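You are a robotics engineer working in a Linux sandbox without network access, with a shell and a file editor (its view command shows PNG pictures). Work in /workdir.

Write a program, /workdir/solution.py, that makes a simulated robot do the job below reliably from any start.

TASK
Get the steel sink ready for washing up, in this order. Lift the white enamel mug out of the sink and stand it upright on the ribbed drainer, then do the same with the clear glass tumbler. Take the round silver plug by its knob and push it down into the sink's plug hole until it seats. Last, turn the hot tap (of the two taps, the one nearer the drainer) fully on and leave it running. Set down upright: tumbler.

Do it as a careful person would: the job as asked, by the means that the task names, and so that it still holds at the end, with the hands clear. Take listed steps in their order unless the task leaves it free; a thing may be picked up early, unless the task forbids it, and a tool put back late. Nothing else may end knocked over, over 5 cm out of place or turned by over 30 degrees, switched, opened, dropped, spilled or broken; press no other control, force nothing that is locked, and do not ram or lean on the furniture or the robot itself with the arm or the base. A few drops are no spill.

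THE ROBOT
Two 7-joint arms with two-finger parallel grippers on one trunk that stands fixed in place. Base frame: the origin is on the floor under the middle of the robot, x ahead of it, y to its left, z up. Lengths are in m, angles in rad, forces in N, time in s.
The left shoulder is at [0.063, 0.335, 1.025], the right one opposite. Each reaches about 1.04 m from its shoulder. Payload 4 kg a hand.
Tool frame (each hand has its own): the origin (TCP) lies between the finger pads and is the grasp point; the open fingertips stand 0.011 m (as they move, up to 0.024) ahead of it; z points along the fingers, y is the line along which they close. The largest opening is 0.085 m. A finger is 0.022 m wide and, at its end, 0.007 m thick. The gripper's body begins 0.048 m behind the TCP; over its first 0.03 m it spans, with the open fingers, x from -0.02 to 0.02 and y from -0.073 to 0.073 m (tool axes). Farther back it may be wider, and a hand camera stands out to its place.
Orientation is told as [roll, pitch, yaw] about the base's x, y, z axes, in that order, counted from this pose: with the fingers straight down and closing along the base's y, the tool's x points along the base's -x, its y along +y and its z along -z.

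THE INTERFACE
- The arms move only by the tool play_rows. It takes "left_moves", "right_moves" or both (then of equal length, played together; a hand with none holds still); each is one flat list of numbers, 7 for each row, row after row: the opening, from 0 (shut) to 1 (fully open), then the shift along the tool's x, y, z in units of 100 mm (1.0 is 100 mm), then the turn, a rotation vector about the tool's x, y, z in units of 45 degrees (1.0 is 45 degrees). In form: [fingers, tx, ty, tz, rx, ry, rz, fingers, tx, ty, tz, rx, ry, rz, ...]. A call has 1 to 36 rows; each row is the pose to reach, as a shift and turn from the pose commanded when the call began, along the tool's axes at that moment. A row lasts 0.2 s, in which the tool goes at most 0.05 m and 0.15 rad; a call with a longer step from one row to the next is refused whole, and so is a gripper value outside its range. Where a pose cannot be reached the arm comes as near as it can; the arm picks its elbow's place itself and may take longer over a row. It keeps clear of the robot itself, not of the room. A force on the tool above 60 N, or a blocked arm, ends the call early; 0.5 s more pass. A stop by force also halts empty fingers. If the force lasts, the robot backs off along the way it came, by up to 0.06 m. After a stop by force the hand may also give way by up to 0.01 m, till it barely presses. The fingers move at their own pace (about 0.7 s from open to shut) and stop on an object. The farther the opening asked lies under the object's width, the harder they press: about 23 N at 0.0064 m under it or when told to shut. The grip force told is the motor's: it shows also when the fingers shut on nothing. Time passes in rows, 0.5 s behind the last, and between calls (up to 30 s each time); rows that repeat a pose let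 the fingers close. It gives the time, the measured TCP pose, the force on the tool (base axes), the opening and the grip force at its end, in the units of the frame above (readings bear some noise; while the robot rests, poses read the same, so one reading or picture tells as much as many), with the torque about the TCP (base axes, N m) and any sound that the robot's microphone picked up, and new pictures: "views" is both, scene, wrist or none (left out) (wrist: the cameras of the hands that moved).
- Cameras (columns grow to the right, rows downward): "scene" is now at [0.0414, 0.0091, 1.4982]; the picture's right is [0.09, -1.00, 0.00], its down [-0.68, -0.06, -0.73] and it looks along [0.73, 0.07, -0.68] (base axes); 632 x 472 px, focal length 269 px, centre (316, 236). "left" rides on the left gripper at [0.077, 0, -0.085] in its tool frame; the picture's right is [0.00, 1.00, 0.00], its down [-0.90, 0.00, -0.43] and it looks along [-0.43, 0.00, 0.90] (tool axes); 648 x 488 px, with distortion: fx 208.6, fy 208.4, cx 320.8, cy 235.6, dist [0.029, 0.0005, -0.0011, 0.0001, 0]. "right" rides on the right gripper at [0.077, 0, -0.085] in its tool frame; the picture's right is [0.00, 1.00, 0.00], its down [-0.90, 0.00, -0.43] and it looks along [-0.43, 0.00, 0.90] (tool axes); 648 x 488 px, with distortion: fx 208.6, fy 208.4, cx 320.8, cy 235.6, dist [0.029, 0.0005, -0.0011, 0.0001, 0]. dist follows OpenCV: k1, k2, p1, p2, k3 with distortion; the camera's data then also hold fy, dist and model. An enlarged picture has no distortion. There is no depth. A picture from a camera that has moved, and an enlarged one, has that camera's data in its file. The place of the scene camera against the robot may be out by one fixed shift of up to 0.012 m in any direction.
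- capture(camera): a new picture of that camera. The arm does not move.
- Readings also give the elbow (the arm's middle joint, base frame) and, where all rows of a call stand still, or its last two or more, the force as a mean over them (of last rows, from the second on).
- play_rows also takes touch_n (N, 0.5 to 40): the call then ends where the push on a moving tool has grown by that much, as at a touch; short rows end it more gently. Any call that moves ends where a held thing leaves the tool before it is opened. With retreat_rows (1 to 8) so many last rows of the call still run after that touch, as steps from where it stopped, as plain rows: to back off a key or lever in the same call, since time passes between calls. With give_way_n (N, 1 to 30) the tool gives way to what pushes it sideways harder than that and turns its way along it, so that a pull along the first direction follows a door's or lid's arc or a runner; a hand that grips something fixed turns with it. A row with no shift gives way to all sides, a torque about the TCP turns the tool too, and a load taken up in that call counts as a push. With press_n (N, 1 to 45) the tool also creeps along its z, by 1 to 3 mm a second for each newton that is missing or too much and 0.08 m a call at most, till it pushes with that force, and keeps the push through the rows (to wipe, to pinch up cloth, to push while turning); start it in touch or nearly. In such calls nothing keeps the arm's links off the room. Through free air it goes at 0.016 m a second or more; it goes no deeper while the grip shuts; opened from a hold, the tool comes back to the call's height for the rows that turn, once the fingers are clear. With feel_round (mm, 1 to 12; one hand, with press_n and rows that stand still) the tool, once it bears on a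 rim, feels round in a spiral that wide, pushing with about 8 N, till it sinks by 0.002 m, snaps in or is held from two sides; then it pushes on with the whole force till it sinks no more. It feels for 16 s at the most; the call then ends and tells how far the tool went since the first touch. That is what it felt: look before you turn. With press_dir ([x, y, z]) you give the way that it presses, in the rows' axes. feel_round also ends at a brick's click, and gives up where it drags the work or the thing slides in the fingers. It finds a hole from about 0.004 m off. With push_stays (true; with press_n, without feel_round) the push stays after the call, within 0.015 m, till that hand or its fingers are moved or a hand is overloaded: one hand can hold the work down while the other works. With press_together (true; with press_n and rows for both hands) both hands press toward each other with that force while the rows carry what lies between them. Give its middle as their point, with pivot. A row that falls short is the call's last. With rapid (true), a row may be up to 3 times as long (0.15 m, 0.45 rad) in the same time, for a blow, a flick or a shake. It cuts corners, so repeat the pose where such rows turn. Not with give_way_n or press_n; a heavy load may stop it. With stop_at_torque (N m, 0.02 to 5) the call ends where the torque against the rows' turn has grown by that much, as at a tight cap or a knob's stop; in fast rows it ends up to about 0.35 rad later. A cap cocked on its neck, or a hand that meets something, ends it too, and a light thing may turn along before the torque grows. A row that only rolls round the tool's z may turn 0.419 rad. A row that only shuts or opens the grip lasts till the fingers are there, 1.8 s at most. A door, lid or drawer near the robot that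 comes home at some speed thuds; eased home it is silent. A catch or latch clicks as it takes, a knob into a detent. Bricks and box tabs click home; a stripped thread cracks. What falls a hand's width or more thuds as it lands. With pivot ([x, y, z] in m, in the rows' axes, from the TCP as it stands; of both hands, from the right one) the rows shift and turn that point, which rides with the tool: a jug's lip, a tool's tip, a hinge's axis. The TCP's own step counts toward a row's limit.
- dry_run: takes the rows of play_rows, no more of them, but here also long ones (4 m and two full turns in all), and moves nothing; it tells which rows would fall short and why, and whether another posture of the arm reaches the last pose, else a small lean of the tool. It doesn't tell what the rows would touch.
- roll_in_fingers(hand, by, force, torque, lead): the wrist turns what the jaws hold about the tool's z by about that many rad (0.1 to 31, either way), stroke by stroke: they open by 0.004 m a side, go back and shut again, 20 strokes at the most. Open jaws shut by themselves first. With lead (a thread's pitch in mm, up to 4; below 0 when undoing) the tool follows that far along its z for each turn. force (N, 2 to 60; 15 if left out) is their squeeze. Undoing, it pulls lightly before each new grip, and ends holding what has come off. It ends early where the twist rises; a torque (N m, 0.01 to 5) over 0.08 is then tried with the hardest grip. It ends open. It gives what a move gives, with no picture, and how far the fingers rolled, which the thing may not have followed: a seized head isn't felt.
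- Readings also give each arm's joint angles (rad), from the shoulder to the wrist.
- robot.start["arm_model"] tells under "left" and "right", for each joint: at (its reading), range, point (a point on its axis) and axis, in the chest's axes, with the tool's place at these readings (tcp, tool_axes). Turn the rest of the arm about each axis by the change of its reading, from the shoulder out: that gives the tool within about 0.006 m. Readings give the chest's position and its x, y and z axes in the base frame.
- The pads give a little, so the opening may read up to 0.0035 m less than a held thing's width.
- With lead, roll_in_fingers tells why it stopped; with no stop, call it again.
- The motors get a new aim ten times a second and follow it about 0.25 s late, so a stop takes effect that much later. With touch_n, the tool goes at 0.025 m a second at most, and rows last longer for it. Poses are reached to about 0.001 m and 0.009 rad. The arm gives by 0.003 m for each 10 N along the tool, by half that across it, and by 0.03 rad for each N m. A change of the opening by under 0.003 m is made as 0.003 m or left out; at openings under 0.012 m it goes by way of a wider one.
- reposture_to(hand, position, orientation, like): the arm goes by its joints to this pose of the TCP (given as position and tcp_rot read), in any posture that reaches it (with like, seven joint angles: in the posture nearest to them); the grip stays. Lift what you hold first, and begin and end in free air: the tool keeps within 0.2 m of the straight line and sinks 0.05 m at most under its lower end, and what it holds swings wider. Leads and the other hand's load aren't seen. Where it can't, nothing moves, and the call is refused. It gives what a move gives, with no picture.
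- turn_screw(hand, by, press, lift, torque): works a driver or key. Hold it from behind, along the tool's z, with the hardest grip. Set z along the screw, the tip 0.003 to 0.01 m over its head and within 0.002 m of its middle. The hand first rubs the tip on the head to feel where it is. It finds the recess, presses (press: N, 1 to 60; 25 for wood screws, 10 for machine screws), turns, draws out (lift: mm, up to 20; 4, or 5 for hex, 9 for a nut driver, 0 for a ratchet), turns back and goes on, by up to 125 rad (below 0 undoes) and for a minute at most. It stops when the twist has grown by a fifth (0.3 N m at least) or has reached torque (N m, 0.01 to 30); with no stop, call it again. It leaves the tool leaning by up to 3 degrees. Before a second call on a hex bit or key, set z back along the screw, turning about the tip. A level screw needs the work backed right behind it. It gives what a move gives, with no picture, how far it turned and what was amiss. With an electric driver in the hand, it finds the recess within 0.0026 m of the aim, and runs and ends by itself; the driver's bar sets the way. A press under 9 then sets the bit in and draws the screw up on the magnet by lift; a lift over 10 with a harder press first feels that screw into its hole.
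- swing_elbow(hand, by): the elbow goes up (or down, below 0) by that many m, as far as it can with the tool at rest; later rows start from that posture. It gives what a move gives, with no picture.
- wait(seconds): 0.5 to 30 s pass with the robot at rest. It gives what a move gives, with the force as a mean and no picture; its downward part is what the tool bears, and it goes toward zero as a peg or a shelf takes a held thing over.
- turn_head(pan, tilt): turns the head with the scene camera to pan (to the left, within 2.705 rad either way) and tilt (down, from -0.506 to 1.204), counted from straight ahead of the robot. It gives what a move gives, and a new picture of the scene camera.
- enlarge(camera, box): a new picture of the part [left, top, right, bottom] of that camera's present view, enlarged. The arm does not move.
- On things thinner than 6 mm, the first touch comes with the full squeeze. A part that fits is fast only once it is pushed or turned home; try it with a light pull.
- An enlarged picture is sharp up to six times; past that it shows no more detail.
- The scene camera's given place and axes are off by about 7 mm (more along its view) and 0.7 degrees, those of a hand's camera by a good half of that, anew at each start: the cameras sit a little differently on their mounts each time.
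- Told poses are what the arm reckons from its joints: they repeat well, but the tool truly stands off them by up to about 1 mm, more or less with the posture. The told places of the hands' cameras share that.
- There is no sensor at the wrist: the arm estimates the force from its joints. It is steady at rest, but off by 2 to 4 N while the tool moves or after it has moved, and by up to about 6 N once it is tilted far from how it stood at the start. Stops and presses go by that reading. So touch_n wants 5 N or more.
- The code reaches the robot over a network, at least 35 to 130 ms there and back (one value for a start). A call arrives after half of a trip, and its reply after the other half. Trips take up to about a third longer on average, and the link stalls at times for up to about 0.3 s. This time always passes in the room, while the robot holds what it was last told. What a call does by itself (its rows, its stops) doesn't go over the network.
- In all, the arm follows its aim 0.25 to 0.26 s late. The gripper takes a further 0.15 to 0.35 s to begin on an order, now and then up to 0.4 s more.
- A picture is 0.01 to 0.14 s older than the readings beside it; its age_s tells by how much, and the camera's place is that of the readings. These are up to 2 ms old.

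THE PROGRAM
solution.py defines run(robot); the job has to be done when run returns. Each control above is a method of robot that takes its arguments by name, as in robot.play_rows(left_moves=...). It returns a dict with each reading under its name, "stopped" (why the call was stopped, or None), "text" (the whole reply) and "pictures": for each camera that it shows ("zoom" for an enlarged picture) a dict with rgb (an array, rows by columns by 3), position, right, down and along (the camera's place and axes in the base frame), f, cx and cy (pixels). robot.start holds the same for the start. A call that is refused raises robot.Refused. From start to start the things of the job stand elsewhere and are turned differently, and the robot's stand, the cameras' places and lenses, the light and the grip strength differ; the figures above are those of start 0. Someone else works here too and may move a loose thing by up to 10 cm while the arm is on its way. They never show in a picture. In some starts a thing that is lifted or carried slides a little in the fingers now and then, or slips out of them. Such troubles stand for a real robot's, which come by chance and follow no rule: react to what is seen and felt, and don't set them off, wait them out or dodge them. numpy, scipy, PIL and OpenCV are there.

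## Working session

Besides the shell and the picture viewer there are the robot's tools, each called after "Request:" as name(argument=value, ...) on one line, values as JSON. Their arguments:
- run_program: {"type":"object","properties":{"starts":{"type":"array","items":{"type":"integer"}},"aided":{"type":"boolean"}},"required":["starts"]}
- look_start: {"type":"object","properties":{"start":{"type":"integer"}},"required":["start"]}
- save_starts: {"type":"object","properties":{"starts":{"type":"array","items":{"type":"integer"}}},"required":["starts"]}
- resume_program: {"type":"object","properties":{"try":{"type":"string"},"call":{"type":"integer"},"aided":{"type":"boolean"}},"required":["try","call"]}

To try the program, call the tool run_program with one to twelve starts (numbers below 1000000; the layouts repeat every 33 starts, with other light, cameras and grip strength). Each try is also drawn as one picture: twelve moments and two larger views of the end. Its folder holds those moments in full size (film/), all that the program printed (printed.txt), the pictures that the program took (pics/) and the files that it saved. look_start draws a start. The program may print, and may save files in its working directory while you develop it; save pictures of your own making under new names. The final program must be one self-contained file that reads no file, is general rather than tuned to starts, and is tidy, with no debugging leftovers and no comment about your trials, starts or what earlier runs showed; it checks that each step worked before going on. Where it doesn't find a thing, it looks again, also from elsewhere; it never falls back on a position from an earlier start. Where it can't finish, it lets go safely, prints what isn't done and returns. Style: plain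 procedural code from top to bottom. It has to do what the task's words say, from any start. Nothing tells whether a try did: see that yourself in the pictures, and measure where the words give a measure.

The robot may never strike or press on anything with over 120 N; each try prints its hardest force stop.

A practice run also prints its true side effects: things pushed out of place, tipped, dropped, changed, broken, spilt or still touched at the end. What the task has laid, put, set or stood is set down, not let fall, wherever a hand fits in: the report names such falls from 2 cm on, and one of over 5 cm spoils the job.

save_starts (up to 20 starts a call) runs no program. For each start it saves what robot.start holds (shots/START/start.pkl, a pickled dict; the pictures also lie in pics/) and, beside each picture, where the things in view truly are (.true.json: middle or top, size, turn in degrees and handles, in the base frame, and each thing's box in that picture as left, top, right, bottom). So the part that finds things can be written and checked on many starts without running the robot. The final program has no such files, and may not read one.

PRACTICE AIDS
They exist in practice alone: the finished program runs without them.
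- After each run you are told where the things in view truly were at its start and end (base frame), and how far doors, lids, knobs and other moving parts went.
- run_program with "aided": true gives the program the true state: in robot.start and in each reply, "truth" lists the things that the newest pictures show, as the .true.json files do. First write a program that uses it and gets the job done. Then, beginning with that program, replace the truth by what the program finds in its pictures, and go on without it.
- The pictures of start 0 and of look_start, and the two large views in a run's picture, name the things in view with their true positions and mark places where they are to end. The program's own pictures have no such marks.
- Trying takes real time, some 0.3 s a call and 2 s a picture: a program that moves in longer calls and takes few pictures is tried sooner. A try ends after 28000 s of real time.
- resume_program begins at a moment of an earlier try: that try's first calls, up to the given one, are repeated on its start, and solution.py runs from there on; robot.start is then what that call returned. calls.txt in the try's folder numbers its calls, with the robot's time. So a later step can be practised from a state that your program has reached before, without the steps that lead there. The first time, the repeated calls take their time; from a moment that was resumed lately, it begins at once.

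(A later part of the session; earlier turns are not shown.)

View /workdir/runs/030_start203/film.png

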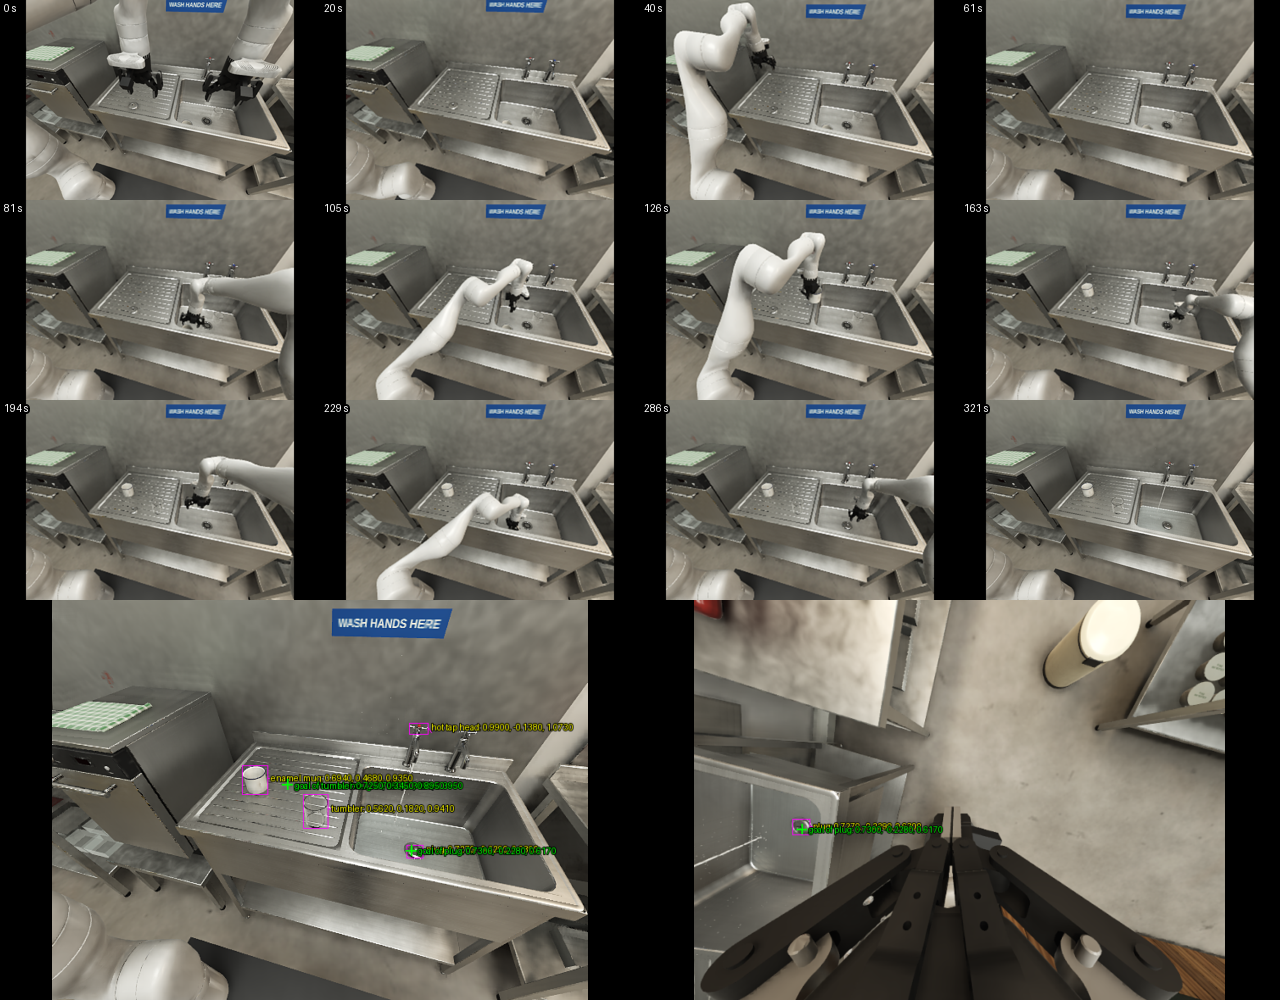

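```bash
cd /workdir && grep -E "swing|reposture|feel_toward|plan_carry|Done" runs/030_start229/log.txt | sed -E 's/feel_toward \[[^]]*\]/ft/; s/F \[[^]]*\]//' | cut -c1-190 | tail -32; echo; grep -E "feel_toward" runs/023_start130/log.txt | sed -E 's/feel_toward \[[^]]*\]/ft/; s/F \[[^]]*\]//' | cut -c1-150 | tail -9
```

```text
Done: stand the tumbler on the drainer
  161 plan_carry plug [ 0.8745 -0.0535  0.895 ] [[ 0.5682 -0.5341  0.617 ]] [0.] 0.3 -> None 
  161 plan_carry plug [ 0.8745 -0.0535  0.895 ] arr(8, 3) [0.0091 0.0019 0.0086 0.0124 0.0114 0.0055 0.0105 0.0111] 1.05 -> {cost=1.375 hand=right held=[-0.0164  0.      0.0322] take=[ 0.867
  169 ft 7 0.005 -> False at [ 0.8678 -0.0551  0.9293 -0.0036  0.673  -0.005 ]  w 0.0444 el 1.2319 q [ 0.4  0.8 -0.6]
  swing 102 5.2 right by 0.035 got 0.032 tcp moved 0.0005 [ 0.6374 -0.4083  0.8498  0.3486  0.679   0.002 ] el 1.36 [-1.5  0.3  2.2] load
  193 ft 6 0.003 -> True at [ 0.6311 -0.397   0.6519  0.3526  0.67   -0.007 ]  w 0.0204 el 1.1999 q [-2.3  0.8  2.8]
  197 ft 20 0.005 -> False at [ 0.6305 -0.3973  0.6917  0.3526  0.67   -0.007 ]  w 0.038 el 1.238 q [-2.2  0.7  2.7]
  reposture 111 [-1.822, -0.222, -1.351, 1.611, -0.398, 0.899, 0.286]
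  swing 113 2.4 right by 0.044 got 0.039 tcp moved 0.0004 [ 0.5605 -0.3933  1.0702 -0.4346  0.466  -0.002 ] el 1.44 [-0.   0.8 -0.3] 
  swing 115 1.6 right by 0.019 got 0.015 tcp moved 0.0013 [ 0.5719 -0.3682  0.9384 -0.6086  0.232  -0.002 ] el 1.40 [-0.   0.8 -0.5] 
  swing 117 1.3 right by 0.023 got 0.011 tcp moved 0.0011 [ 0.5831 -0.3405  0.808  -0.7816  0.002  -0.002 ] el 1.32 [-0.4  0.9 -0.4] 
  226 plan_carry plug [ 0.6384 -0.393   0.617 ] [[ 0.5682 -0.5341  0.617 ]] [0.] 0.3 -> {cost=0.01127 hand=right held=[-0.     0.     0.035] take=[ 0.6384 -0.393   0.652  -0.1745  0.      0.
  swing 122 1.1 right by 0.028 got 0.004 tcp moved 0.0007 [ 0.6379 -0.3935  0.7516 -0.1766 -0.006   0.    ] el 1.24 [-0.6  1.   0.3] 
  swing 125 1.4 right by 0.047 got 0.021 tcp moved 0.0013 [ 0.6381 -0.3924  0.6797 -0.1706  0.002   0.004 ] el 1.20 [-0.6  0.8  0.4] 
  236 ft 7 0.005 -> False at [ 0.639  -0.394   0.6515 -0.1726 -0.004  -0.005 ]  w 0.0448 el 1.162 q [-0.8  0.9  0.5]
  swing 130 1.5 right by 0.052 got 0.030 tcp moved 0.0006 [ 0.6379 -0.395   0.6903 -0.1726 -0.004  -0.005 ] el 1.21 [-0.6  0.9  0.4] load
  swing 132 1.0 right by 0.098 got 0.000 tcp moved 0.0002 [ 0.5684 -0.5339  0.6923 -0.3506 -0.      0.    ] el 1.15 [-1.1  1.1  0.8] load
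  249 ft 6 0.003 -> True at [ 0.5683 -0.5345  0.6515 -0.3506 -0.      0.    ]  w 0.0208 el 1.1201 q [-1.2  1.1  0.8]
  253 ft 40 0.002 -> True at [ 0.5687 -0.5346  0.6477 -0.3506 -0.      0.    ]  w 0.0204 el 1.1119 q [-1.2  1.1  0.9]
  257 ft 20 0.005 -> False at [ 0.5683 -0.5338  0.6871 -0.3506 -0.      0.    ]  w 0.038 el 1.138 q [-1.2  1.1  0.8]
  swing 138 1.2 right by 0.114 got 0.024 tcp moved 0.0001 [ 0.5683 -0.5351  0.7477 -0.3506 -0.      0.    ] el 1.20 [-1.   1.1  0.8] 
  swing 140 1.7 right by 0.108 got 0.069 tcp moved 0.0005 [ 0.5131 -0.4806  0.8089 -0.7856  0.003   0.    ] el 1.31 [-0.7  0.9  0.2] 
  swing 144 0.9 right by 0.053 got 0.000 tcp moved 0.0001 [ 0.5126 -0.4776  0.6768 -0.7836 -0.     -0.002 ] el 1.22 [-1.   0.8  0.4] 
Done: seat the plug
  swing 147 2.5 right by 0.058 got 0.044 tcp moved 0.0004 [ 0.5212 -0.4878  0.8176 -0.7816  0.382   0.002 ] el 1.36 [-0.5  0.2 -0.1] 
  swing 149 4.8 right by 0.034 got 0.029 tcp moved 0.0006 [ 0.5301 -0.4973  0.9595 -0.7856  0.765   0.005 ] el 1.42 [ 1.4  0.3 -2. ] 
  swing 152 1.2 right by 0.019 got 0.004 tcp moved 0.0004 [ 0.7512 -0.5922  1.1154 -0.7816  1.152  -0.005 ] el 1.37 [ 1.2  0.3 -1.7] 
  swing 155 1.5 right by 0.024 got 0.010 tcp moved 0.0010 [ 0.7665 -0.5802  1.085  -0.7766  1.145  -0.009 ] el 1.36 [ 1.3  0.3 -1.8] 
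  291 ft 8 -> False at [ 0.7954 -0.6093  1.0858 -0.7806  1.15   -0.004 ]  w 0.0 el 1.3339 q [ 0.9  0.2 -1.5]
  299 ft 15 0.002 -> True at [ 0.7789 -0.652   1.0886 -0.7866  1.146   0.009 ]  w 0.0 el 1.3349 q [ 0.7  0.1 -1.3]
  swing 160 2.8 right by 0.047 got 0.031 tcp moved 0.0003 [ 0.7365 -0.6115  1.0853 -0.7886  1.154   0.009 ] el 1.37 [ 1.6  0.3 -2.1] 
Done: turn the hot tap fully on

  160 ft 7 0.005 -> False at [ 0.8688 -0.0548  0.9309  0.1776  0.599  -0.002 ]  w 0.0444 el 1.2161
  178 ft 6 0.003 -> True at [ 0.6264 -0.3936  0.6544 -0.0016  0.597   0.004 ]  w 0.0207 el 1.1839
  182 ft 20 0.005 -> False at [ 0.6262 -0.3933  0.6843 -0.0016  0.597   0.005 ]  w 0.0384 el 1.2169
  195 ft 7 0.005 -> False at [ 0.6335 -0.3943  0.6527 -0.1766 -0.      0.    ]  w 0.0435 el 1.173
  205 ft 6 0.003 -> True at [ 0.5683 -0.5347  0.6527 -0.3486  0.002  -0.002 ]  w 0.0204 el 1.186
  209 ft 40 0.002 -> True at [ 0.5689 -0.5352  0.6476 -0.3486  0.002  -0.003 ]  w 0.0204 el 1.1832
  212 ft 20 0.005 -> False at [ 0.5694 -0.5357  0.6781 -0.3486  0.002  -0.003 ]  w 0.0381 el 1.2048
  229 ft 8 -> False at [ 0.7937 -0.6088  1.0853 -0.7796  1.147  -0.005 ]  w 0.0 el 1.2591
  237 ft 15 0.002 -> True at [ 0.7777 -0.6519  1.0877 -0.7926  1.141   0.016 ]  w 0.0 el 1.297
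```

```bash
cd /workdir && wc -l src/*.py && cat src/0_head.py src/1_geo.py src/3_plan.py
```

```text
   57 src/0_head.py
   56 src/1_geo.py
  221 src/2_vis.py
  221 src/3_plan.py
  127 src/4_move.py
  182 src/5_look.py
  353 src/6_task.py
 1217 total
"""Get a steel sink ready for washing up.

The mug and then the tumbler go from the bowl to the drainer, the plug is pushed into
the plug hole, and the hot tap is turned fully on.

A hand's pose is the array [x, y, z, yaw, lean, roll]: the TCP in the base frame, the
bearing on which the hand camera stands out, how far the fingers lean from straight down
toward that bearing, and their roll to the side.
The sink's own frame lies under the plug hole, with x toward the taps and y toward the drainer.
"""
import heapq
import itertools
from types import SimpleNamespace

import cv2
import numpy as np
from scipy.ndimage import map_coordinates
from scipy.optimize import minimize
from scipy.spatial.transform import Rotation

# The shape of the sink unit, in its own frame. Areas are (x from, x to, y from, y to).
BOWL = (-0.272, 0.208, -0.286, 0.286)
DRAINER = (-0.262, 0.244, 0.316, 0.827)
WORKTOP = (-0.305, 0.293, -0.337, 0.873)
BOWL_Z, DRAINER_Z, WORKTOP_Z = 0.617, 0.895, 0.902
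TAP_X, TAP_Y, SPOKE_Z, CAP_Z = 0.26, 0.09, 1.076, 1.085
# From how far beside its middle the bowl or the drainer is looked over.
OVERVIEWS = ((0.0, 0.08), (-0.04, -0.08), (-0.12, 0.0))

# The loose things: outer radius and height.
RADIUS = {"mug": 0.044, "tumbler": 0.040, "plug": 0.034}
HEIGHT = {"mug": 0.080, "tumbler": 0.092, "plug": 0.027}
# A plug that has fallen on its knob and tipped: the slope of its disc and the height of the disc's middle.
UPTURNED_SLOPE, UPTURNED_HEIGHT = 0.7, 0.023

# The circles by which things are told: (radius, height over the thing's foot, weight).
# A weight below 0 stands for a circle that the thing does not have.
CIRCLES = {
    "mug": [(0.0435, 0.079, 0.7), (0.039, 0.078, 0.35), (0.029, 0.078, -0.2)],
    "tumbler": [(0.0382, 0.091, 1.1), (0.0448, 0.091, -0.5), (0.026, 0.091, -0.2)],
    "plug": [(0.033, 0.006, 0.55), (0.027, 0.008, 0.45), (0.009, 0.026, 0.25)],
    "plug hole": [(0.045, 0.001, 0.4), (0.0308, 0.001, 0.4), (0.020, 0.001, 0.3)],
    "knob": [(0.009, 0.026, 1.0)],
    "strainer": [(0.020, 0.001, 1.0)],
}

# The robot.
SIDE = {"left": 1, "right": -1}
UPPER_ARM, FOREARM, WRIST_TO_TCP, ARM_RADIUS = 0.421, 0.314, 0.31, 0.047
LONGEST_STRETCH = 0.722
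FULL_OPENING, PINCH_OPENING = 0.085, 0.044
# How far the fingers may lean to push the plug home, to lift a vessel, and to pinch anything at all.
STEEPEST_PUSH, STEEPEST_LIFT, STEEPEST_PINCH = 0.3, 0.6, 1.05
# How far the hand comes straight down on a thing, and goes straight up off it.
HOVER = 0.1
FINGERS_DOWN = np.diag([1.0, -1.0, -1.0])


# ---------------------------------------------------------------- geometry

def wrap(angle):
    return (angle + np.pi) % (2 * np.pi) - np.pi


def turn_z(angle):
    return Rotation.from_euler("z", angle).as_matrix()


def bearing(angle):
    """The level unit vector(s) on that bearing."""
    return np.stack([np.cos(angle), np.sin(angle), np.zeros_like(angle)], axis=-1)


def from_sink(sink, points):
    return np.asarray(points, float) @ turn_z(sink[2]).T + [sink[0], sink[1], 0.0]


def to_sink(sink, points):
    return (np.asarray(points, float) - [sink[0], sink[1], 0.0]) @ turn_z(sink[2])


def depth_inside(area, points, corner=0.05):
    """How far points of the sink's frame lie inside an area with round corners (below 0: outside)."""
    x = np.abs(points[..., 0] - (area[0] + area[1]) / 2) - (area[1] - area[0]) / 2 + corner
    y = np.abs(points[..., 1] - (area[2] + area[3]) / 2) - (area[3] - area[2]) / 2 + corner
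    return corner - np.hypot(np.maximum(x, 0), np.maximum(y, 0)) - np.minimum(np.maximum(x, y), 0)


def level_distance(a, b):
    return np.linalg.norm(np.asarray(a)[..., :2] - np.asarray(b)[..., :2], axis=-1)


def grid(*axes):
    return np.array(list(itertools.product(*axes)), float)


def tool_axes(poses):
    """The tool's x, y and z axes, as columns, at one pose or many."""
    return Rotation.from_euler("ZYX", np.asarray(poses)[..., 3:] * [1, -1, 1]).as_matrix() @ FINGERS_DOWN


def pose_of(position, axes, near_yaw):
    yaw, pitch, roll = Rotation.from_matrix(axes @ FINGERS_DOWN).as_euler("ZYX")
    return np.array([*position, near_yaw + wrap(yaw - near_yaw), -pitch, roll])


def shifted(poses, by):
    return poses + np.append(by, np.zeros(3))


def raised(poses, by):
    return shifted(poses, [0, 0, by])


# ---------------------------------------------------------------- reach and room

def shoulder(hand):
    return np.array([0.063, 0.335 * SIDE[hand], 1.025])


def arm_bearing(hand, points):
    offset = np.asarray(points)[..., :3] - shoulder(hand)
    return np.arctan2(offset[..., 1], offset[..., 0])


def make_poses(hand, points, yaws, leans, in_tool):
    """Poses that bring the tool-frame point in_tool to the given points, with the wrist least twisted."""
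    poses = np.zeros((len(yaws), 6))
    poses[:, 3], poses[:, 4] = yaws, leans
    poses[:, :3] = points - tool_axes(poses) @ in_tool
    ahead = arm_bearing(hand, poses)
    poses[:, 3] = ahead + wrap(yaws - ahead)
    return poses


def posture(hand, poses):
    """Wrists, elbows (taken to be up), how far the arm is stretched, and which of the poses it can reach."""
    pointing = tool_axes(poses)[:, :, 2]
    wrist = poses[:, :3] - WRIST_TO_TCP * pointing
    stretch = np.linalg.norm(wrist - shoulder(hand), axis=1)
    out = (wrist - shoulder(hand)) / stretch[:, None]
    up = [0, 0, 1] - out * out[:, 2:]
    up /= np.linalg.norm(up, axis=1, keepdims=True)
    along = np.minimum((stretch ** 2 + UPPER_ARM ** 2 - FOREARM ** 2) / (2 * stretch), UPPER_ARM)[:, None]
    elbow = shoulder(hand) + along * out + np.sqrt(UPPER_ARM ** 2 - along ** 2) * up
    bend = np.arccos(np.clip(np.sum((wrist - elbow) * pointing, axis=1) / FOREARM, -1, 1))
    twist = np.abs(poses[:, 3] - arm_bearing(hand, wrist))
    return wrist, elbow, stretch, (stretch > 0.3) & (stretch < LONGEST_STRETCH) & (bend < 1.97) & (twist < 2.5)


def hand_balls(opening):
    """Balls (x, y, z, radius) in the tool's frame that cover fingers, gripper and cameras."""
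    balls = [(0, 0, -0.075, 0.028), (0.083, 0, -0.098, 0.028)]
    balls += [(0, 0, z, ARM_RADIUS) for z in (-0.115, -0.15, -0.185)]
    balls += [(0.058, y, -0.15, 0.024) for y in (-0.033, 0, 0.033)]
    for side in (-1, 1):
        balls += [(0, side * (opening / 2 + 0.003), 0.010, 0.012), (0, side * (opening / 2 + 0.006), -0.012, 0.013),
                  (0, side * (opening / 2 + 0.014), -0.035, 0.018), (0, side * (0.03 + 0.3 * opening), -0.062, 0.02)]
    return np.array(balls)


def room_around(job, points, skip):
    """Distance from base-frame points to the sink, the wall, the taps and the loose things but skip."""
    local = to_sink(job.sink, points)
    x, y, z = np.moveaxis(local, -1, 0)
    inside = depth_inside(BOWL, local)
    top = np.where(depth_inside(DRAINER, local) > 0.01, DRAINER_Z, WORKTOP_Z)
    gaps = [np.where(z > top, np.hypot(np.maximum(inside, 0), z - top), np.minimum(inside, z - BOWL_Z)),
            WORKTOP[1] + 0.01 - x,
            np.hypot(np.hypot(x - TAP_X, np.abs(y) - TAP_Y), np.maximum(z - SPOKE_Z + 0.01, 0)) - 0.04,
            np.hypot(np.hypot(x - np.clip(x, 0.115, TAP_X), np.abs(y) - TAP_Y), z - np.clip(z, 1.0, 1.03)) - 0.02]
    for name, thing in job.things.items():
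        if name != skip:
            posts = [(thing.foot, RADIUS[name])]
            if name == "mug":
                posts.append((thing.foot, 0.076) if thing.handle is None
                             else (thing.foot + 0.058 * bearing(thing.handle), 0.018))
            for foot, radius in posts:
                beside, over = level_distance(points, foot) - radius, z - foot[2] - HEIGHT[name]
                gaps.append(np.where(over > 0, np.hypot(np.maximum(beside, 0), over), beside))
    return np.min(gaps, axis=0)


def clearance(job, hand, poses, balls, skip=None):
    """The least room around the balls, the wrist and the forearm at each pose; -1 where it is out of reach."""
    wrist, elbow, _, reached = posture(hand, poses)
    result = np.full(len(poses), -1.0)
    if reached.any():
        poses, wrist, elbow = poses[reached], wrist[reached], elbow[reached]
        axes = tool_axes(poses)
        middles = poses[:, None, :3] + np.einsum("nij,mj->nmi", axes, balls[:, :3])
        arm = np.concatenate([np.linspace(wrist + 0.09 * axes[:, :, 2], wrist, 3, endpoint=False, axis=1),
                              np.linspace(wrist, elbow, 8, axis=1)], axis=1)
        # The arm is wider along the wrist's hinge than across it.
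        hinge = np.cross(wrist - elbow, axes[:, :, 2])[:, None]
        hinge *= 0.014 / (np.linalg.norm(hinge, axis=2, keepdims=True) + 1e-9)
        room = room_around(job, np.concatenate([middles, arm + hinge, arm - hinge], axis=1), skip)
        result[reached] = (room - np.append(balls[:, 3], [ARM_RADIUS] * 2 * arm.shape[1])).min(axis=1)
    return result


def strain(job, hand, poses, balls, skip=None, least=0.006):
    """A cost for each pose that grows with tight room, a stretched arm and a twisted wrist,
    and near poses that the hand has failed to reach."""
    room = clearance(job, hand, poses, balls, skip)
    stretch = posture(hand, poses)[2]
    cost = (25 * np.maximum(0.035 - room, 0) + 8 * np.maximum(stretch - 0.695, 0)
            + 0.06 * np.abs(poses[:, 3] - arm_bearing(hand, poses)))
    for missed in job.missed[hand]:
        cost += np.maximum(1 - np.linalg.norm((poses - missed) * [10, 10, 10, 0.7, 5, 0], axis=1), 0)
    return np.where(room > least, cost, np.inf)


def find_route(job, start, goal, balls, skip):
    """Poses to go through from start to goal that keep hand and load clear, or None."""
    hubs = from_sink(job.sink, grid((-0.16, -0.04), (-0.12, 0.0, 0.14, 0.34), (0.85, 1.03, 1.1, 1.16)))
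    nodes = [start, goal]
    for end in (start, goal):
        nodes += [raised(end, z - end[2]) for z in (0.83, 0.9, 1.03, 1.1, 1.16) if z > end[2]]
        nodes += [np.append(hub, end[3:]) for hub in hubs]
    nodes = np.array(nodes)
    room = clearance(job, job.hand, nodes, balls, skip)

    def length(a, b):
        return np.linalg.norm((nodes[a] - nodes[b]) * [1, 1, 1, 0.15, 0.25, 0.25])

    for margin in (0.03, 0.012):
        queue, done = [(0.0, 0.0, [0])], set()
        while queue:
            _, gone, path = heapq.heappop(queue)
            here = path[-1]
            if here in done:
                continue
            if len(path) > 1:
                leg = np.linspace(nodes[path[-2]], nodes[here], int(length(path[-2], here) / 0.01) + 2)
                needed = max(min(margin, room[path[-2]], room[here]) - 0.004, -0.5)
                if clearance(job, job.hand, leg[1:], balls, skip).min() < needed:
                    continue
            if here == 1:
                return list(nodes[path[1:]])
            done.add(here)
            for node in range(1, len(nodes)):
                if node not in done and (node == 1 or room[node] > margin):
                    cost = gone + length(here, node) + 0.03
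                    heapq.heappush(queue, (cost + length(node, 1), cost, path + [node]))
    return None


def foot_in_tool(name, side, lean):
    """Where a thing's foot is in the tool's frame: the plug is pinched by its knob, a vessel by its wall."""
    up = np.array([np.sin(lean), 0, -np.cos(lean)])
    if name == "plug":
        return np.array([-0.004 * lean, 0, 0.013 + 0.003 * lean]) - 0.022 * up
    under_rim = np.interp(lean, (0, STEEPEST_LIFT, STEEPEST_PINCH), (0.04, 0.026, 0))
    return np.array([0, side * (RADIUS[name] - 0.003), 0]) - (HEIGHT[name] - under_rim) * up


def end_strain(job, hand, poses, name, opening=PINCH_OPENING):
    """The strain of coming straight down on a thing, or with it, at each pose."""
    balls = hand_balls(opening)
    return np.maximum(strain(job, hand, poses, balls[balls[:, 2] < -0.02], name),
                      strain(job, hand, raised(poses, HOVER), balls, name))


def plan_carry(job, name, foot, spots, spot_costs, steepest):
    """The easiest way to take a thing that stands at foot and stand it on one of the spots, or None."""
    yaws = np.radians(np.arange(0, 360, 10.0))
    spot_of, turn_of = grid(range(len(spots)), range(0, len(yaws), 2)).astype(int).T
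    handle = job.things[name].handle if foot is job.things[name].foot else None
    sides = (0,) if name == "plug" else (-1, 1)
    best = None
    for lean, hand, side in itertools.product(np.arange(0, steepest + 0.01, 0.075), SIDE, sides):
        held = foot_in_tool(name, side, lean)
        takes = make_poses(hand, foot, yaws, lean, held)
        take_costs = end_strain(job, hand, takes, name) + 1.2 * lean + 0.05 * (hand != job.hand)
        if handle is not None:
            apart = np.abs(wrap(yaws + side * np.pi / 2 - handle))
            take_costs += np.where(apart < 0.8, np.inf, 0.4 * np.maximum(1.3 - apart, 0))
        if take_costs.min() >= (best.cost if best else np.inf):
            continue
        puts = make_poses(hand, spots[spot_of], yaws[turn_of], lean, held)
        put_costs = end_strain(job, hand, puts, name) + spot_costs[spot_of]
        take = takes[np.argmin(take_costs)]
        put_costs += 0.03 * np.abs(puts[:, 3] - take[3])
        cost = take_costs.min() + put_costs.min()
        if cost < (best.cost if best else np.inf):
            choice = np.argmin(put_costs)
            best = SimpleNamespace(cost=cost, hand=hand, held=held, take=take, put=puts[choice],
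                                   spot=spots[spot_of[choice]])
    return best


def plan_turn_over(job, spot, rise, spots):
    """The easiest way to take an upturned plug across its disc and lean the hand till the knob is uppermost,
    or else to lay it on another spot, crosswise to the sink, from where that is easier. None if there is none."""
    held, choices = np.array([0, 0, 0.006]), []
    leans = np.arange(-0.6, 1.31, 0.1)
    facing, take_leans = grid(np.radians(np.arange(0, 360, 20)), leans[leans < 0.85]).T
    spot_of, yaws, put_leans = grid(range(len(spots)), np.radians(np.arange(0, 360, 20)), leans).T
    swing = put_leans - take_leans[:, None]
    tilt_left = np.pi - UPTURNED_SLOPE * np.cos(facing)[:, None] - swing
    askew = np.abs(np.sin(facing))[:, None]
    outcome = 3 * askew + np.select([(tilt_left < 1.0) & (askew < 0.1), swing == 0],
                                    [3 * tilt_left, 5 + np.abs(np.cos(yaws - job.sink[2]))], np.inf)
    for hand in SIDE:
        takes = make_poses(hand, spot + [0, 0, UPTURNED_HEIGHT], rise + facing, take_leans, held)
        puts = make_poses(hand, spots[spot_of.astype(int)] + [0, 0, 0.026], yaws, put_leans, held)
        costs = (outcome + end_strain(job, hand, takes, "plug", FULL_OPENING)[:, None]
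                 + end_strain(job, hand, puts, "plug", FULL_OPENING) + 2 * np.abs(puts[:, 2] - spot[2]))
        take, put = np.unravel_index(np.argmin(costs), costs.shape)
        choices.append(SimpleNamespace(cost=costs.min(), hand=hand, held=held, take=takes[take], put=puts[put]))
    best = min(choices, key=lambda choice: choice.cost)
    return best if best.cost < np.inf else None


def plan_view(job, target, eye, half):
    """The hand and pose whose camera comes nearest to eye and sees half around target past the fingers."""
    options = grid(np.linspace(-0.16, 0.12, 8), np.linspace(-0.12, 0.12, 7),
                   np.radians(np.arange(-90, 91, 30)), np.arange(0, 0.8, 0.15))
    eyes = eye + np.pad(options[:, :2], ((0, 0), (0, 1))) @ turn_z(job.sink[2]).T
    choices = []
    for hand in SIDE:
        poses = make_poses(hand, eyes, options[:, 2] + job.sink[2], options[:, 3], job.mounts[hand]["position"])
        sight = np.einsum("nji,nj->ni", tool_axes(poses), target - eyes)
        hidden = np.hypot(np.maximum(np.arctan2(half - sight[:, 0], sight[:, 2]) - 0.58, 0),
                          np.maximum(np.arctan2(half + sight[:, 0], sight[:, 2]) - 0.40, 0))
        costs = (strain(job, hand, poses, hand_balls(FULL_OPENING), least=0.025) + 4 * level_distance(eyes, eye)
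                 + 3 * hidden + half * np.abs(options[:, 2]) + 0.1 * options[:, 3] + 0.35 * (hand != job.hand))
        choices.append((costs.min(), hand, poses[np.argmin(costs)]))
    cost, hand, pose = min(choices, key=lambda choice: choice[0])
    if np.isinf(cost):
        raise RuntimeError("no hand can get a view of the place")
    return hand, pose
```

```bash
cd /workdir && cat src/4_move.py src/5_look.py
```

```text
# ---------------------------------------------------------------- moving

def reading(job, what):
    return np.array(job.readings[f"{job.hand}_{what}"])


def present_pose(job):
    """The working hand's pose; its yaw is counted on through the twist of forearm and wrist."""
    model = job.robot.start["arm_model"][job.hand]
    twist = -np.sign(np.dot(model["axis"][6], model["tool_axes"][2])) * reading(job, "joint angles")[[4, 6]].sum()
    position = reading(job, "position")
    axes = Rotation.from_euler("xyz", reading(job, "tcp_rot")).as_matrix() @ np.diag([-1.0, 1.0, -1.0])
    return pose_of(position, axes, arm_bearing(job.hand, position) + twist)


def play(job, poses, **options):
    """Play one row for each pose with the working hand. Returns why the call was stopped, or None."""
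    start = present_pose(job)
    axes = tool_axes(start)
    poses = np.array(poses)
    shifts = (poses[:, :3] - start[:3]) @ axes / 0.1
    turns = Rotation.from_matrix(axes.T @ tool_axes(poses)).as_rotvec() / (np.pi / 4)
    fingers = np.full((len(poses), 1), job.opening[job.hand] / FULL_OPENING)
    options[f"{job.hand}_moves"] = np.hstack([fingers, shifts, turns]).ravel().tolist()
    job.readings = job.robot.play_rows(**options)
    return job.readings["stopped"]


def raise_elbow(job):
    """Swing the elbow back up if it has sagged. Returns how far it rose, and whether it is now clear of the sink."""
    top, before = posture(job.hand, present_pose(job)[None])[1][0, 2], reading(job, "elbow")[2]
    if before < top - 0.018:
        job.readings = job.robot.swing_elbow(hand=job.hand, by=float(top - before))
    after = reading(job, "elbow")[2]
    return after - before, after > min(top - 0.07, WORKTOP_Z + 0.22)


def move(job, goal, step=0.04):
    """Go straight to a pose at no more than step a row, in parts that start and stop softly.
    The elbow sags as the hand leans, so each part leans it only a little."""
    for _ in range(20):
        start = present_pose(job)
        change = np.abs(goal - start)
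        rows = max(np.linalg.norm(change[:3]) / step, change[3:].sum() / (3.4 * step))
        leaning = change[4] + change[3] * max(abs(start[4]), abs(goal[4]))
        parts = int(max(rows / 33, leaning / 0.45)) + 1
        end, count = start + (goal - start) / parts, int(rows / parts) + 3
        speeds = np.minimum(np.minimum(np.arange(count), np.arange(count)[::-1]) + 1, 3)
        stopped = play(job, start + np.outer(np.cumsum(speeds) / speeds.sum(), end - start))
        if stopped:
            break
        risen, clear = raise_elbow(job)
        arrived = np.linalg.norm(reading(job, "position") - end[:3]) < 0.015
        if not clear or not (arrived or risen > 0.02):
            break
        if arrived and parts == 1:
            return
    job.missed[job.hand].append(goal)
    raise RuntimeError(stopped or "the arm cannot follow the way to its pose")


def feel_toward(job, goal, force, step=0.004):
    """Go slowly toward a pose until the hand meets that force. Returns whether it did."""
    start = present_pose(job)
    count = int(np.clip(np.linalg.norm(goal[:3] - start[:3]) / step + 1, 2, 36))
    return play(job, np.linspace(start, goal, count + 1)[1:], touch_n=force) is not None


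def set_fingers(job, opening):
    job.opening[job.hand] = opening
    play(job, [present_pose(job)])


def travel(job, goal, skip=None):
    """Go to a pose by a clear route, with whatever the hand holds."""
    balls = hand_balls(max(job.opening[job.hand], float(reading(job, "grip_width"))))
    if job.load:
        balls, skip = np.vstack([balls, job.load.balls]), job.load.name
    route = find_route(job, present_pose(job), goal, balls, skip)
    if route is None:
        raise RuntimeError("there is no clear way for the hand")
    for pose in route:
        move(job, pose, 0.025 if job.load else 0.04)


def rest_pose(hand):
    return np.array([0.15, 0.68 * SIDE[hand], 1.22, 1.3 * SIDE[hand], 0.2, 0])


def ready_pose(hand):
    return np.array([0.42, 0.42 * SIDE[hand], 1.2, 0.25 * SIDE[hand], 0.1, 0])


def clear_the_view(job):
    """Swing both hands out to the sides, turning their cameras outward."""
    for hand in SIDE:
        job.hand = hand
        start, ready = present_pose(job), ready_pose(hand)
        ready[3] += (start[3] - arm_bearing(hand, start)) / 2
        ready[4] = 0
        move(job, ready)
        move(job, rest_pose(hand))
    job.hand = None


def put_hand_away(job):
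    if job.hand:
        travel(job, ready_pose(job.hand))
        move(job, rest_pose(job.hand))
        job.hand = None


def use_hand(job, hand):
    """Make that hand the working one, with its wrist not turned over; the other rests out of the way."""
    if hand != job.hand:
        put_hand_away(job)
        job.hand = hand
        move(job, ready_pose(hand))
    if abs(reading(job, "joint angles")[4]) > 2:
        travel(job, ready_pose(hand) + [0.13, 0, 0, 0, 0.6, 0])
        job.readings = job.robot.reposture_to(hand=hand, position=job.readings[f"{hand}_position"],
                                              orientation=job.readings[f"{hand}_tcp_rot"],
                                              like=[*job.robot.start[f"{hand}_joint angles"][:6], 0.0])
    if hand not in job.camera_shifts:
        true_up_camera(job)


# ---------------------------------------------------------------- looking

def camera_mount(start, hand):
    """A hand camera's data with its place and axes told in the tool's frame."""
    picture = start["pictures"][hand]
    axes = Rotation.from_euler("xyz", start[f"{hand}_tcp_rot"]).as_matrix() @ np.diag([-1.0, 1.0, -1.0])
    mount = {**picture, **{key: picture[key] @ axes for key in ("right", "down", "along")}}
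    mount["position"] = (picture["position"] - start[f"{hand}_position"]) @ axes
    return mount


def enlarge_at(job, camera, view, target, zoom):
    """An enlarged picture about the target, which is given in the same frame as the camera's view."""
    size = np.array(view["rgb"].shape[1::-1])
    half = size / zoom / 2
    middle = np.clip(project(view, target), half, size - half)
    box = np.round([*(middle - half), *(middle + half)]).astype(int).tolist()
    return job.robot.enlarge(camera=camera, box=box)["pictures"]["zoom"]


def hand_picture(job, target, half):
    """A picture by the working hand's camera that takes in half around the target."""
    pose, mount = present_pose(job), job.mounts[job.hand]
    in_tool = (target - pose[:3]) @ tool_axes(pose)
    depth = (in_tool - mount["position"]) @ mount["along"]
    zoom = np.clip(len(mount["rgb"]) / 2 / mount["f"] * depth / half, 1.1, 6)
    picture = enlarge_at(job, job.hand, mount, in_tool, zoom)
    shift = tool_axes(pose) @ job.camera_shifts.get(job.hand, np.zeros(3))
    return {**picture, "position": picture["position"] + shift}


def true_up_camera(job):
    """Measure how the working hand's camera sits on its mount, with the dark fingers against bright steel."""
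    job.opening[job.hand] = FULL_OPENING
    local = grid(np.arange(-0.14, 0.1, 0.03), (-0.05, 0.0, 0.05, 0.44, 0.47, 0.5), [1.06])
    places = from_sink(job.sink, local)
    poses = make_poses(job.hand, places, arm_bearing(job.hand, places), 0.8, np.zeros(3))
    costs = (strain(job, job.hand, poses, hand_balls(FULL_OPENING)) + (depth_inside(DRAINER, local) < 0)
             + np.abs(posture(job.hand, poses)[2] - 0.45))
    pictures = []
    for goal in poses[np.argsort(costs)[:5]]:
        travel(job, goal)
        pose = present_pose(job)
        pictures.append(enlarge_at(job, job.hand, job.mounts[job.hand], np.zeros(3), 2.8))
        if len(pictures) > 1:
            blend = {**pictures[-1], "rgb": np.mean([picture["rgb"] for picture in pictures], axis=0)}
            contrast, shift = camera_shift(blend, pose[:3], tool_axes(pose), float(reading(job, "grip_width")))
            if contrast > 0.35:
                job.camera_shifts[job.hand] = shift
                return
    job.camera_shifts[job.hand] = np.zeros(3)


def look_from(job, eye, target, half):
    """Bring a hand camera as near to eye as it can come, and take a picture of the target."""
    hand, pose = plan_view(job, target, eye, half)
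    use_hand(job, hand)
    travel(job, pose)
    if job.opening[hand] != FULL_OPENING:
        set_fingers(job, FULL_OPENING)
    return hand_picture(job, target, half)


def find_sink(job):
    """Find the sink with the head camera, then place it more exactly with a hand camera."""
    first_pan = job.robot.start["head pan, tilt"][0]
    for pan in (first_pan, first_pan - 0.4, first_pan + 0.4, 0.0, -0.9, 0.9):
        job.readings = job.robot.turn_head(pan=pan, tilt=0.75)
        picture = job.readings["pictures"]["scene"]
        ahead = 0.7 * bearing(pan) + [0, 0, WORKTOP_Z]
        score, sink = match_sink(picture, ahead, 1.1, 0.008, pan + np.radians(np.arange(-80, 81, 2)))
        tap = from_sink(sink, [TAP_X, TAP_Y, CAP_Z])
        if score > 0.5 and find_cap(enlarge_at(job, "scene", picture, tap, 5), tap, 0.15) is not None:
            job.sink = sink
            break
    else:
        raise RuntimeError("the sink is nowhere in sight")
    middle = from_sink(job.sink, [-0.02, 0.27, WORKTOP_Z])
    for eye in ([-0.17, 0.27, 1.33], [-0.22, 0.17, 1.36], [-0.1, 0.35, 1.3]):
        picture = look_from(job, from_sink(job.sink, eye), middle, 0.4)
        score, sink = match_sink(picture, middle, 0.75, 0.003, job.sink[2] + np.radians(np.arange(-4, 4.1, 0.25)))
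        if score > 0.35 and level_distance(sink, job.sink) < 0.1:
            job.sink = sink
            return
    raise RuntimeError("the sink is not where the head camera showed it")


def locate(picture, name, near, half):
    """The best score within half of near, and the foot of the thing that would give it."""
    score, foot = peak(circle_scores(picture, name, near, half, 0.0012), near, 0.0012)
    return score, peak(circle_scores(picture, name, foot, 0.003, 0.0005), foot, 0.0005)[1]


def inspect(job, name, near):
    """Look straight down at a place. If the thing stands upright there, note where and return True."""
    top = near + [0, 0, HEIGHT[name]]
    picture = look_from(job, top + [0, 0, 0.25], top, 0.09)
    score, foot = locate(picture, name, near, 0.03)
    if score < 0.6 or is_look_alike(picture, name, foot):
        return False
    job.things[name] = SimpleNamespace(foot=foot, handle=handle_bearing(picture, foot) if name == "mug" else None)
    return True


def middle_of(job, area):
    return from_sink(job.sink, [np.mean(area[:2]), np.mean(area[2:]), BOWL_Z if area is BOWL else DRAINER_Z])


def overview(job, area, offset):
    """A picture of the whole bowl or drainer, from that far beside its middle."""
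    middle = middle_of(job, area)
    eye = middle + turn_z(job.sink[2]) @ [*offset, 0.543 if area is BOWL else 0.345]
    return look_from(job, eye, middle + [0, 0, 0.04], 0.28)


def survey(job, area, names):
    """Look over the bowl or the drainer, from more places if need be, and note which of the things stand there."""
    middle, cell = middle_of(job, area), 0.0012
    for name in names:
        job.things.pop(name, None)
    maps = {name: [] for name in names}
    for offsets in (OVERVIEWS[:2], OVERVIEWS[2:]):
        for offset in offsets:
            picture = overview(job, area, offset)
            for name in names:
                maps[name].append(circle_scores(picture, name, middle, 0.26, cell))
        for name in names:
            scores = np.sort(maps[name], axis=0)[-2:].mean(axis=0)
            for _ in range(4):
                score, foot = peak(scores, middle, cell)
                if name in job.things or score < 0.5:
                    break
                cv2.circle(scores, cv2.minMaxLoc(scores)[3], int(0.035 / cell), 0, -1)
                if all(np.linalg.norm(foot - other.foot) > 0.05 for other in job.things.values()):
                    inspect(job, name, foot)
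        if all(name in job.things for name in names):
            return


def seek(job, name):
    """Look for a thing, first where it was last seen, then all over the sink. Returns whether it is seen standing."""
    areas = (DRAINER, BOWL) if name == "plug" else (BOWL, DRAINER)
    if name in job.things:
        if inspect(job, name, job.things[name].foot):
            return True
        areas = (DRAINER, BOWL) if on_drainer(job, name, -0.05) else (BOWL, DRAINER)
    for area in areas:
        survey(job, area, [name])
        if name in job.things:
            return True
    return False


def find(job, name):
    if not seek(job, name):
        raise RuntimeError(f"the {name} is not to be seen standing anywhere")


def knob_is_up(job):
    """Whether the plug under the hand shows its knob, and does not balance on it."""
    foot = job.things["plug"].foot
    picture = hand_picture(job, foot + [0, 0, HEIGHT["plug"]], 0.09)
    return circle_scores(picture, "knob", foot, 0.006, 0.0004).max() > 0.4


def find_upturned_plug(job):
    """The spot where the plug lies tipped on its knob, and the bearing of its raised edge."""
    for area in (BOWL, DRAINER):
        pictures = [overview(job, area, offset) for offset in OVERVIEWS]
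        spot = fit_upturned_plug(pictures, middle_of(job, area), 0.26)[1]
        pictures = [look_from(job, spot + [-0.05, y, 0.22], spot, 0.06) for y in (0.06, -0.06)]
        contrast, spot, rise = fit_upturned_plug(pictures, spot, 0.02)
        if contrast > 0.18:
            return spot, rise
    raise RuntimeError("the plug is not to be seen anywhere")


def on_drainer(job, name, margin):
    foot = job.things[name].foot
    return foot[2] > BOWL_Z + 0.1 and depth_inside(DRAINER, to_sink(job.sink, foot)) > margin
```

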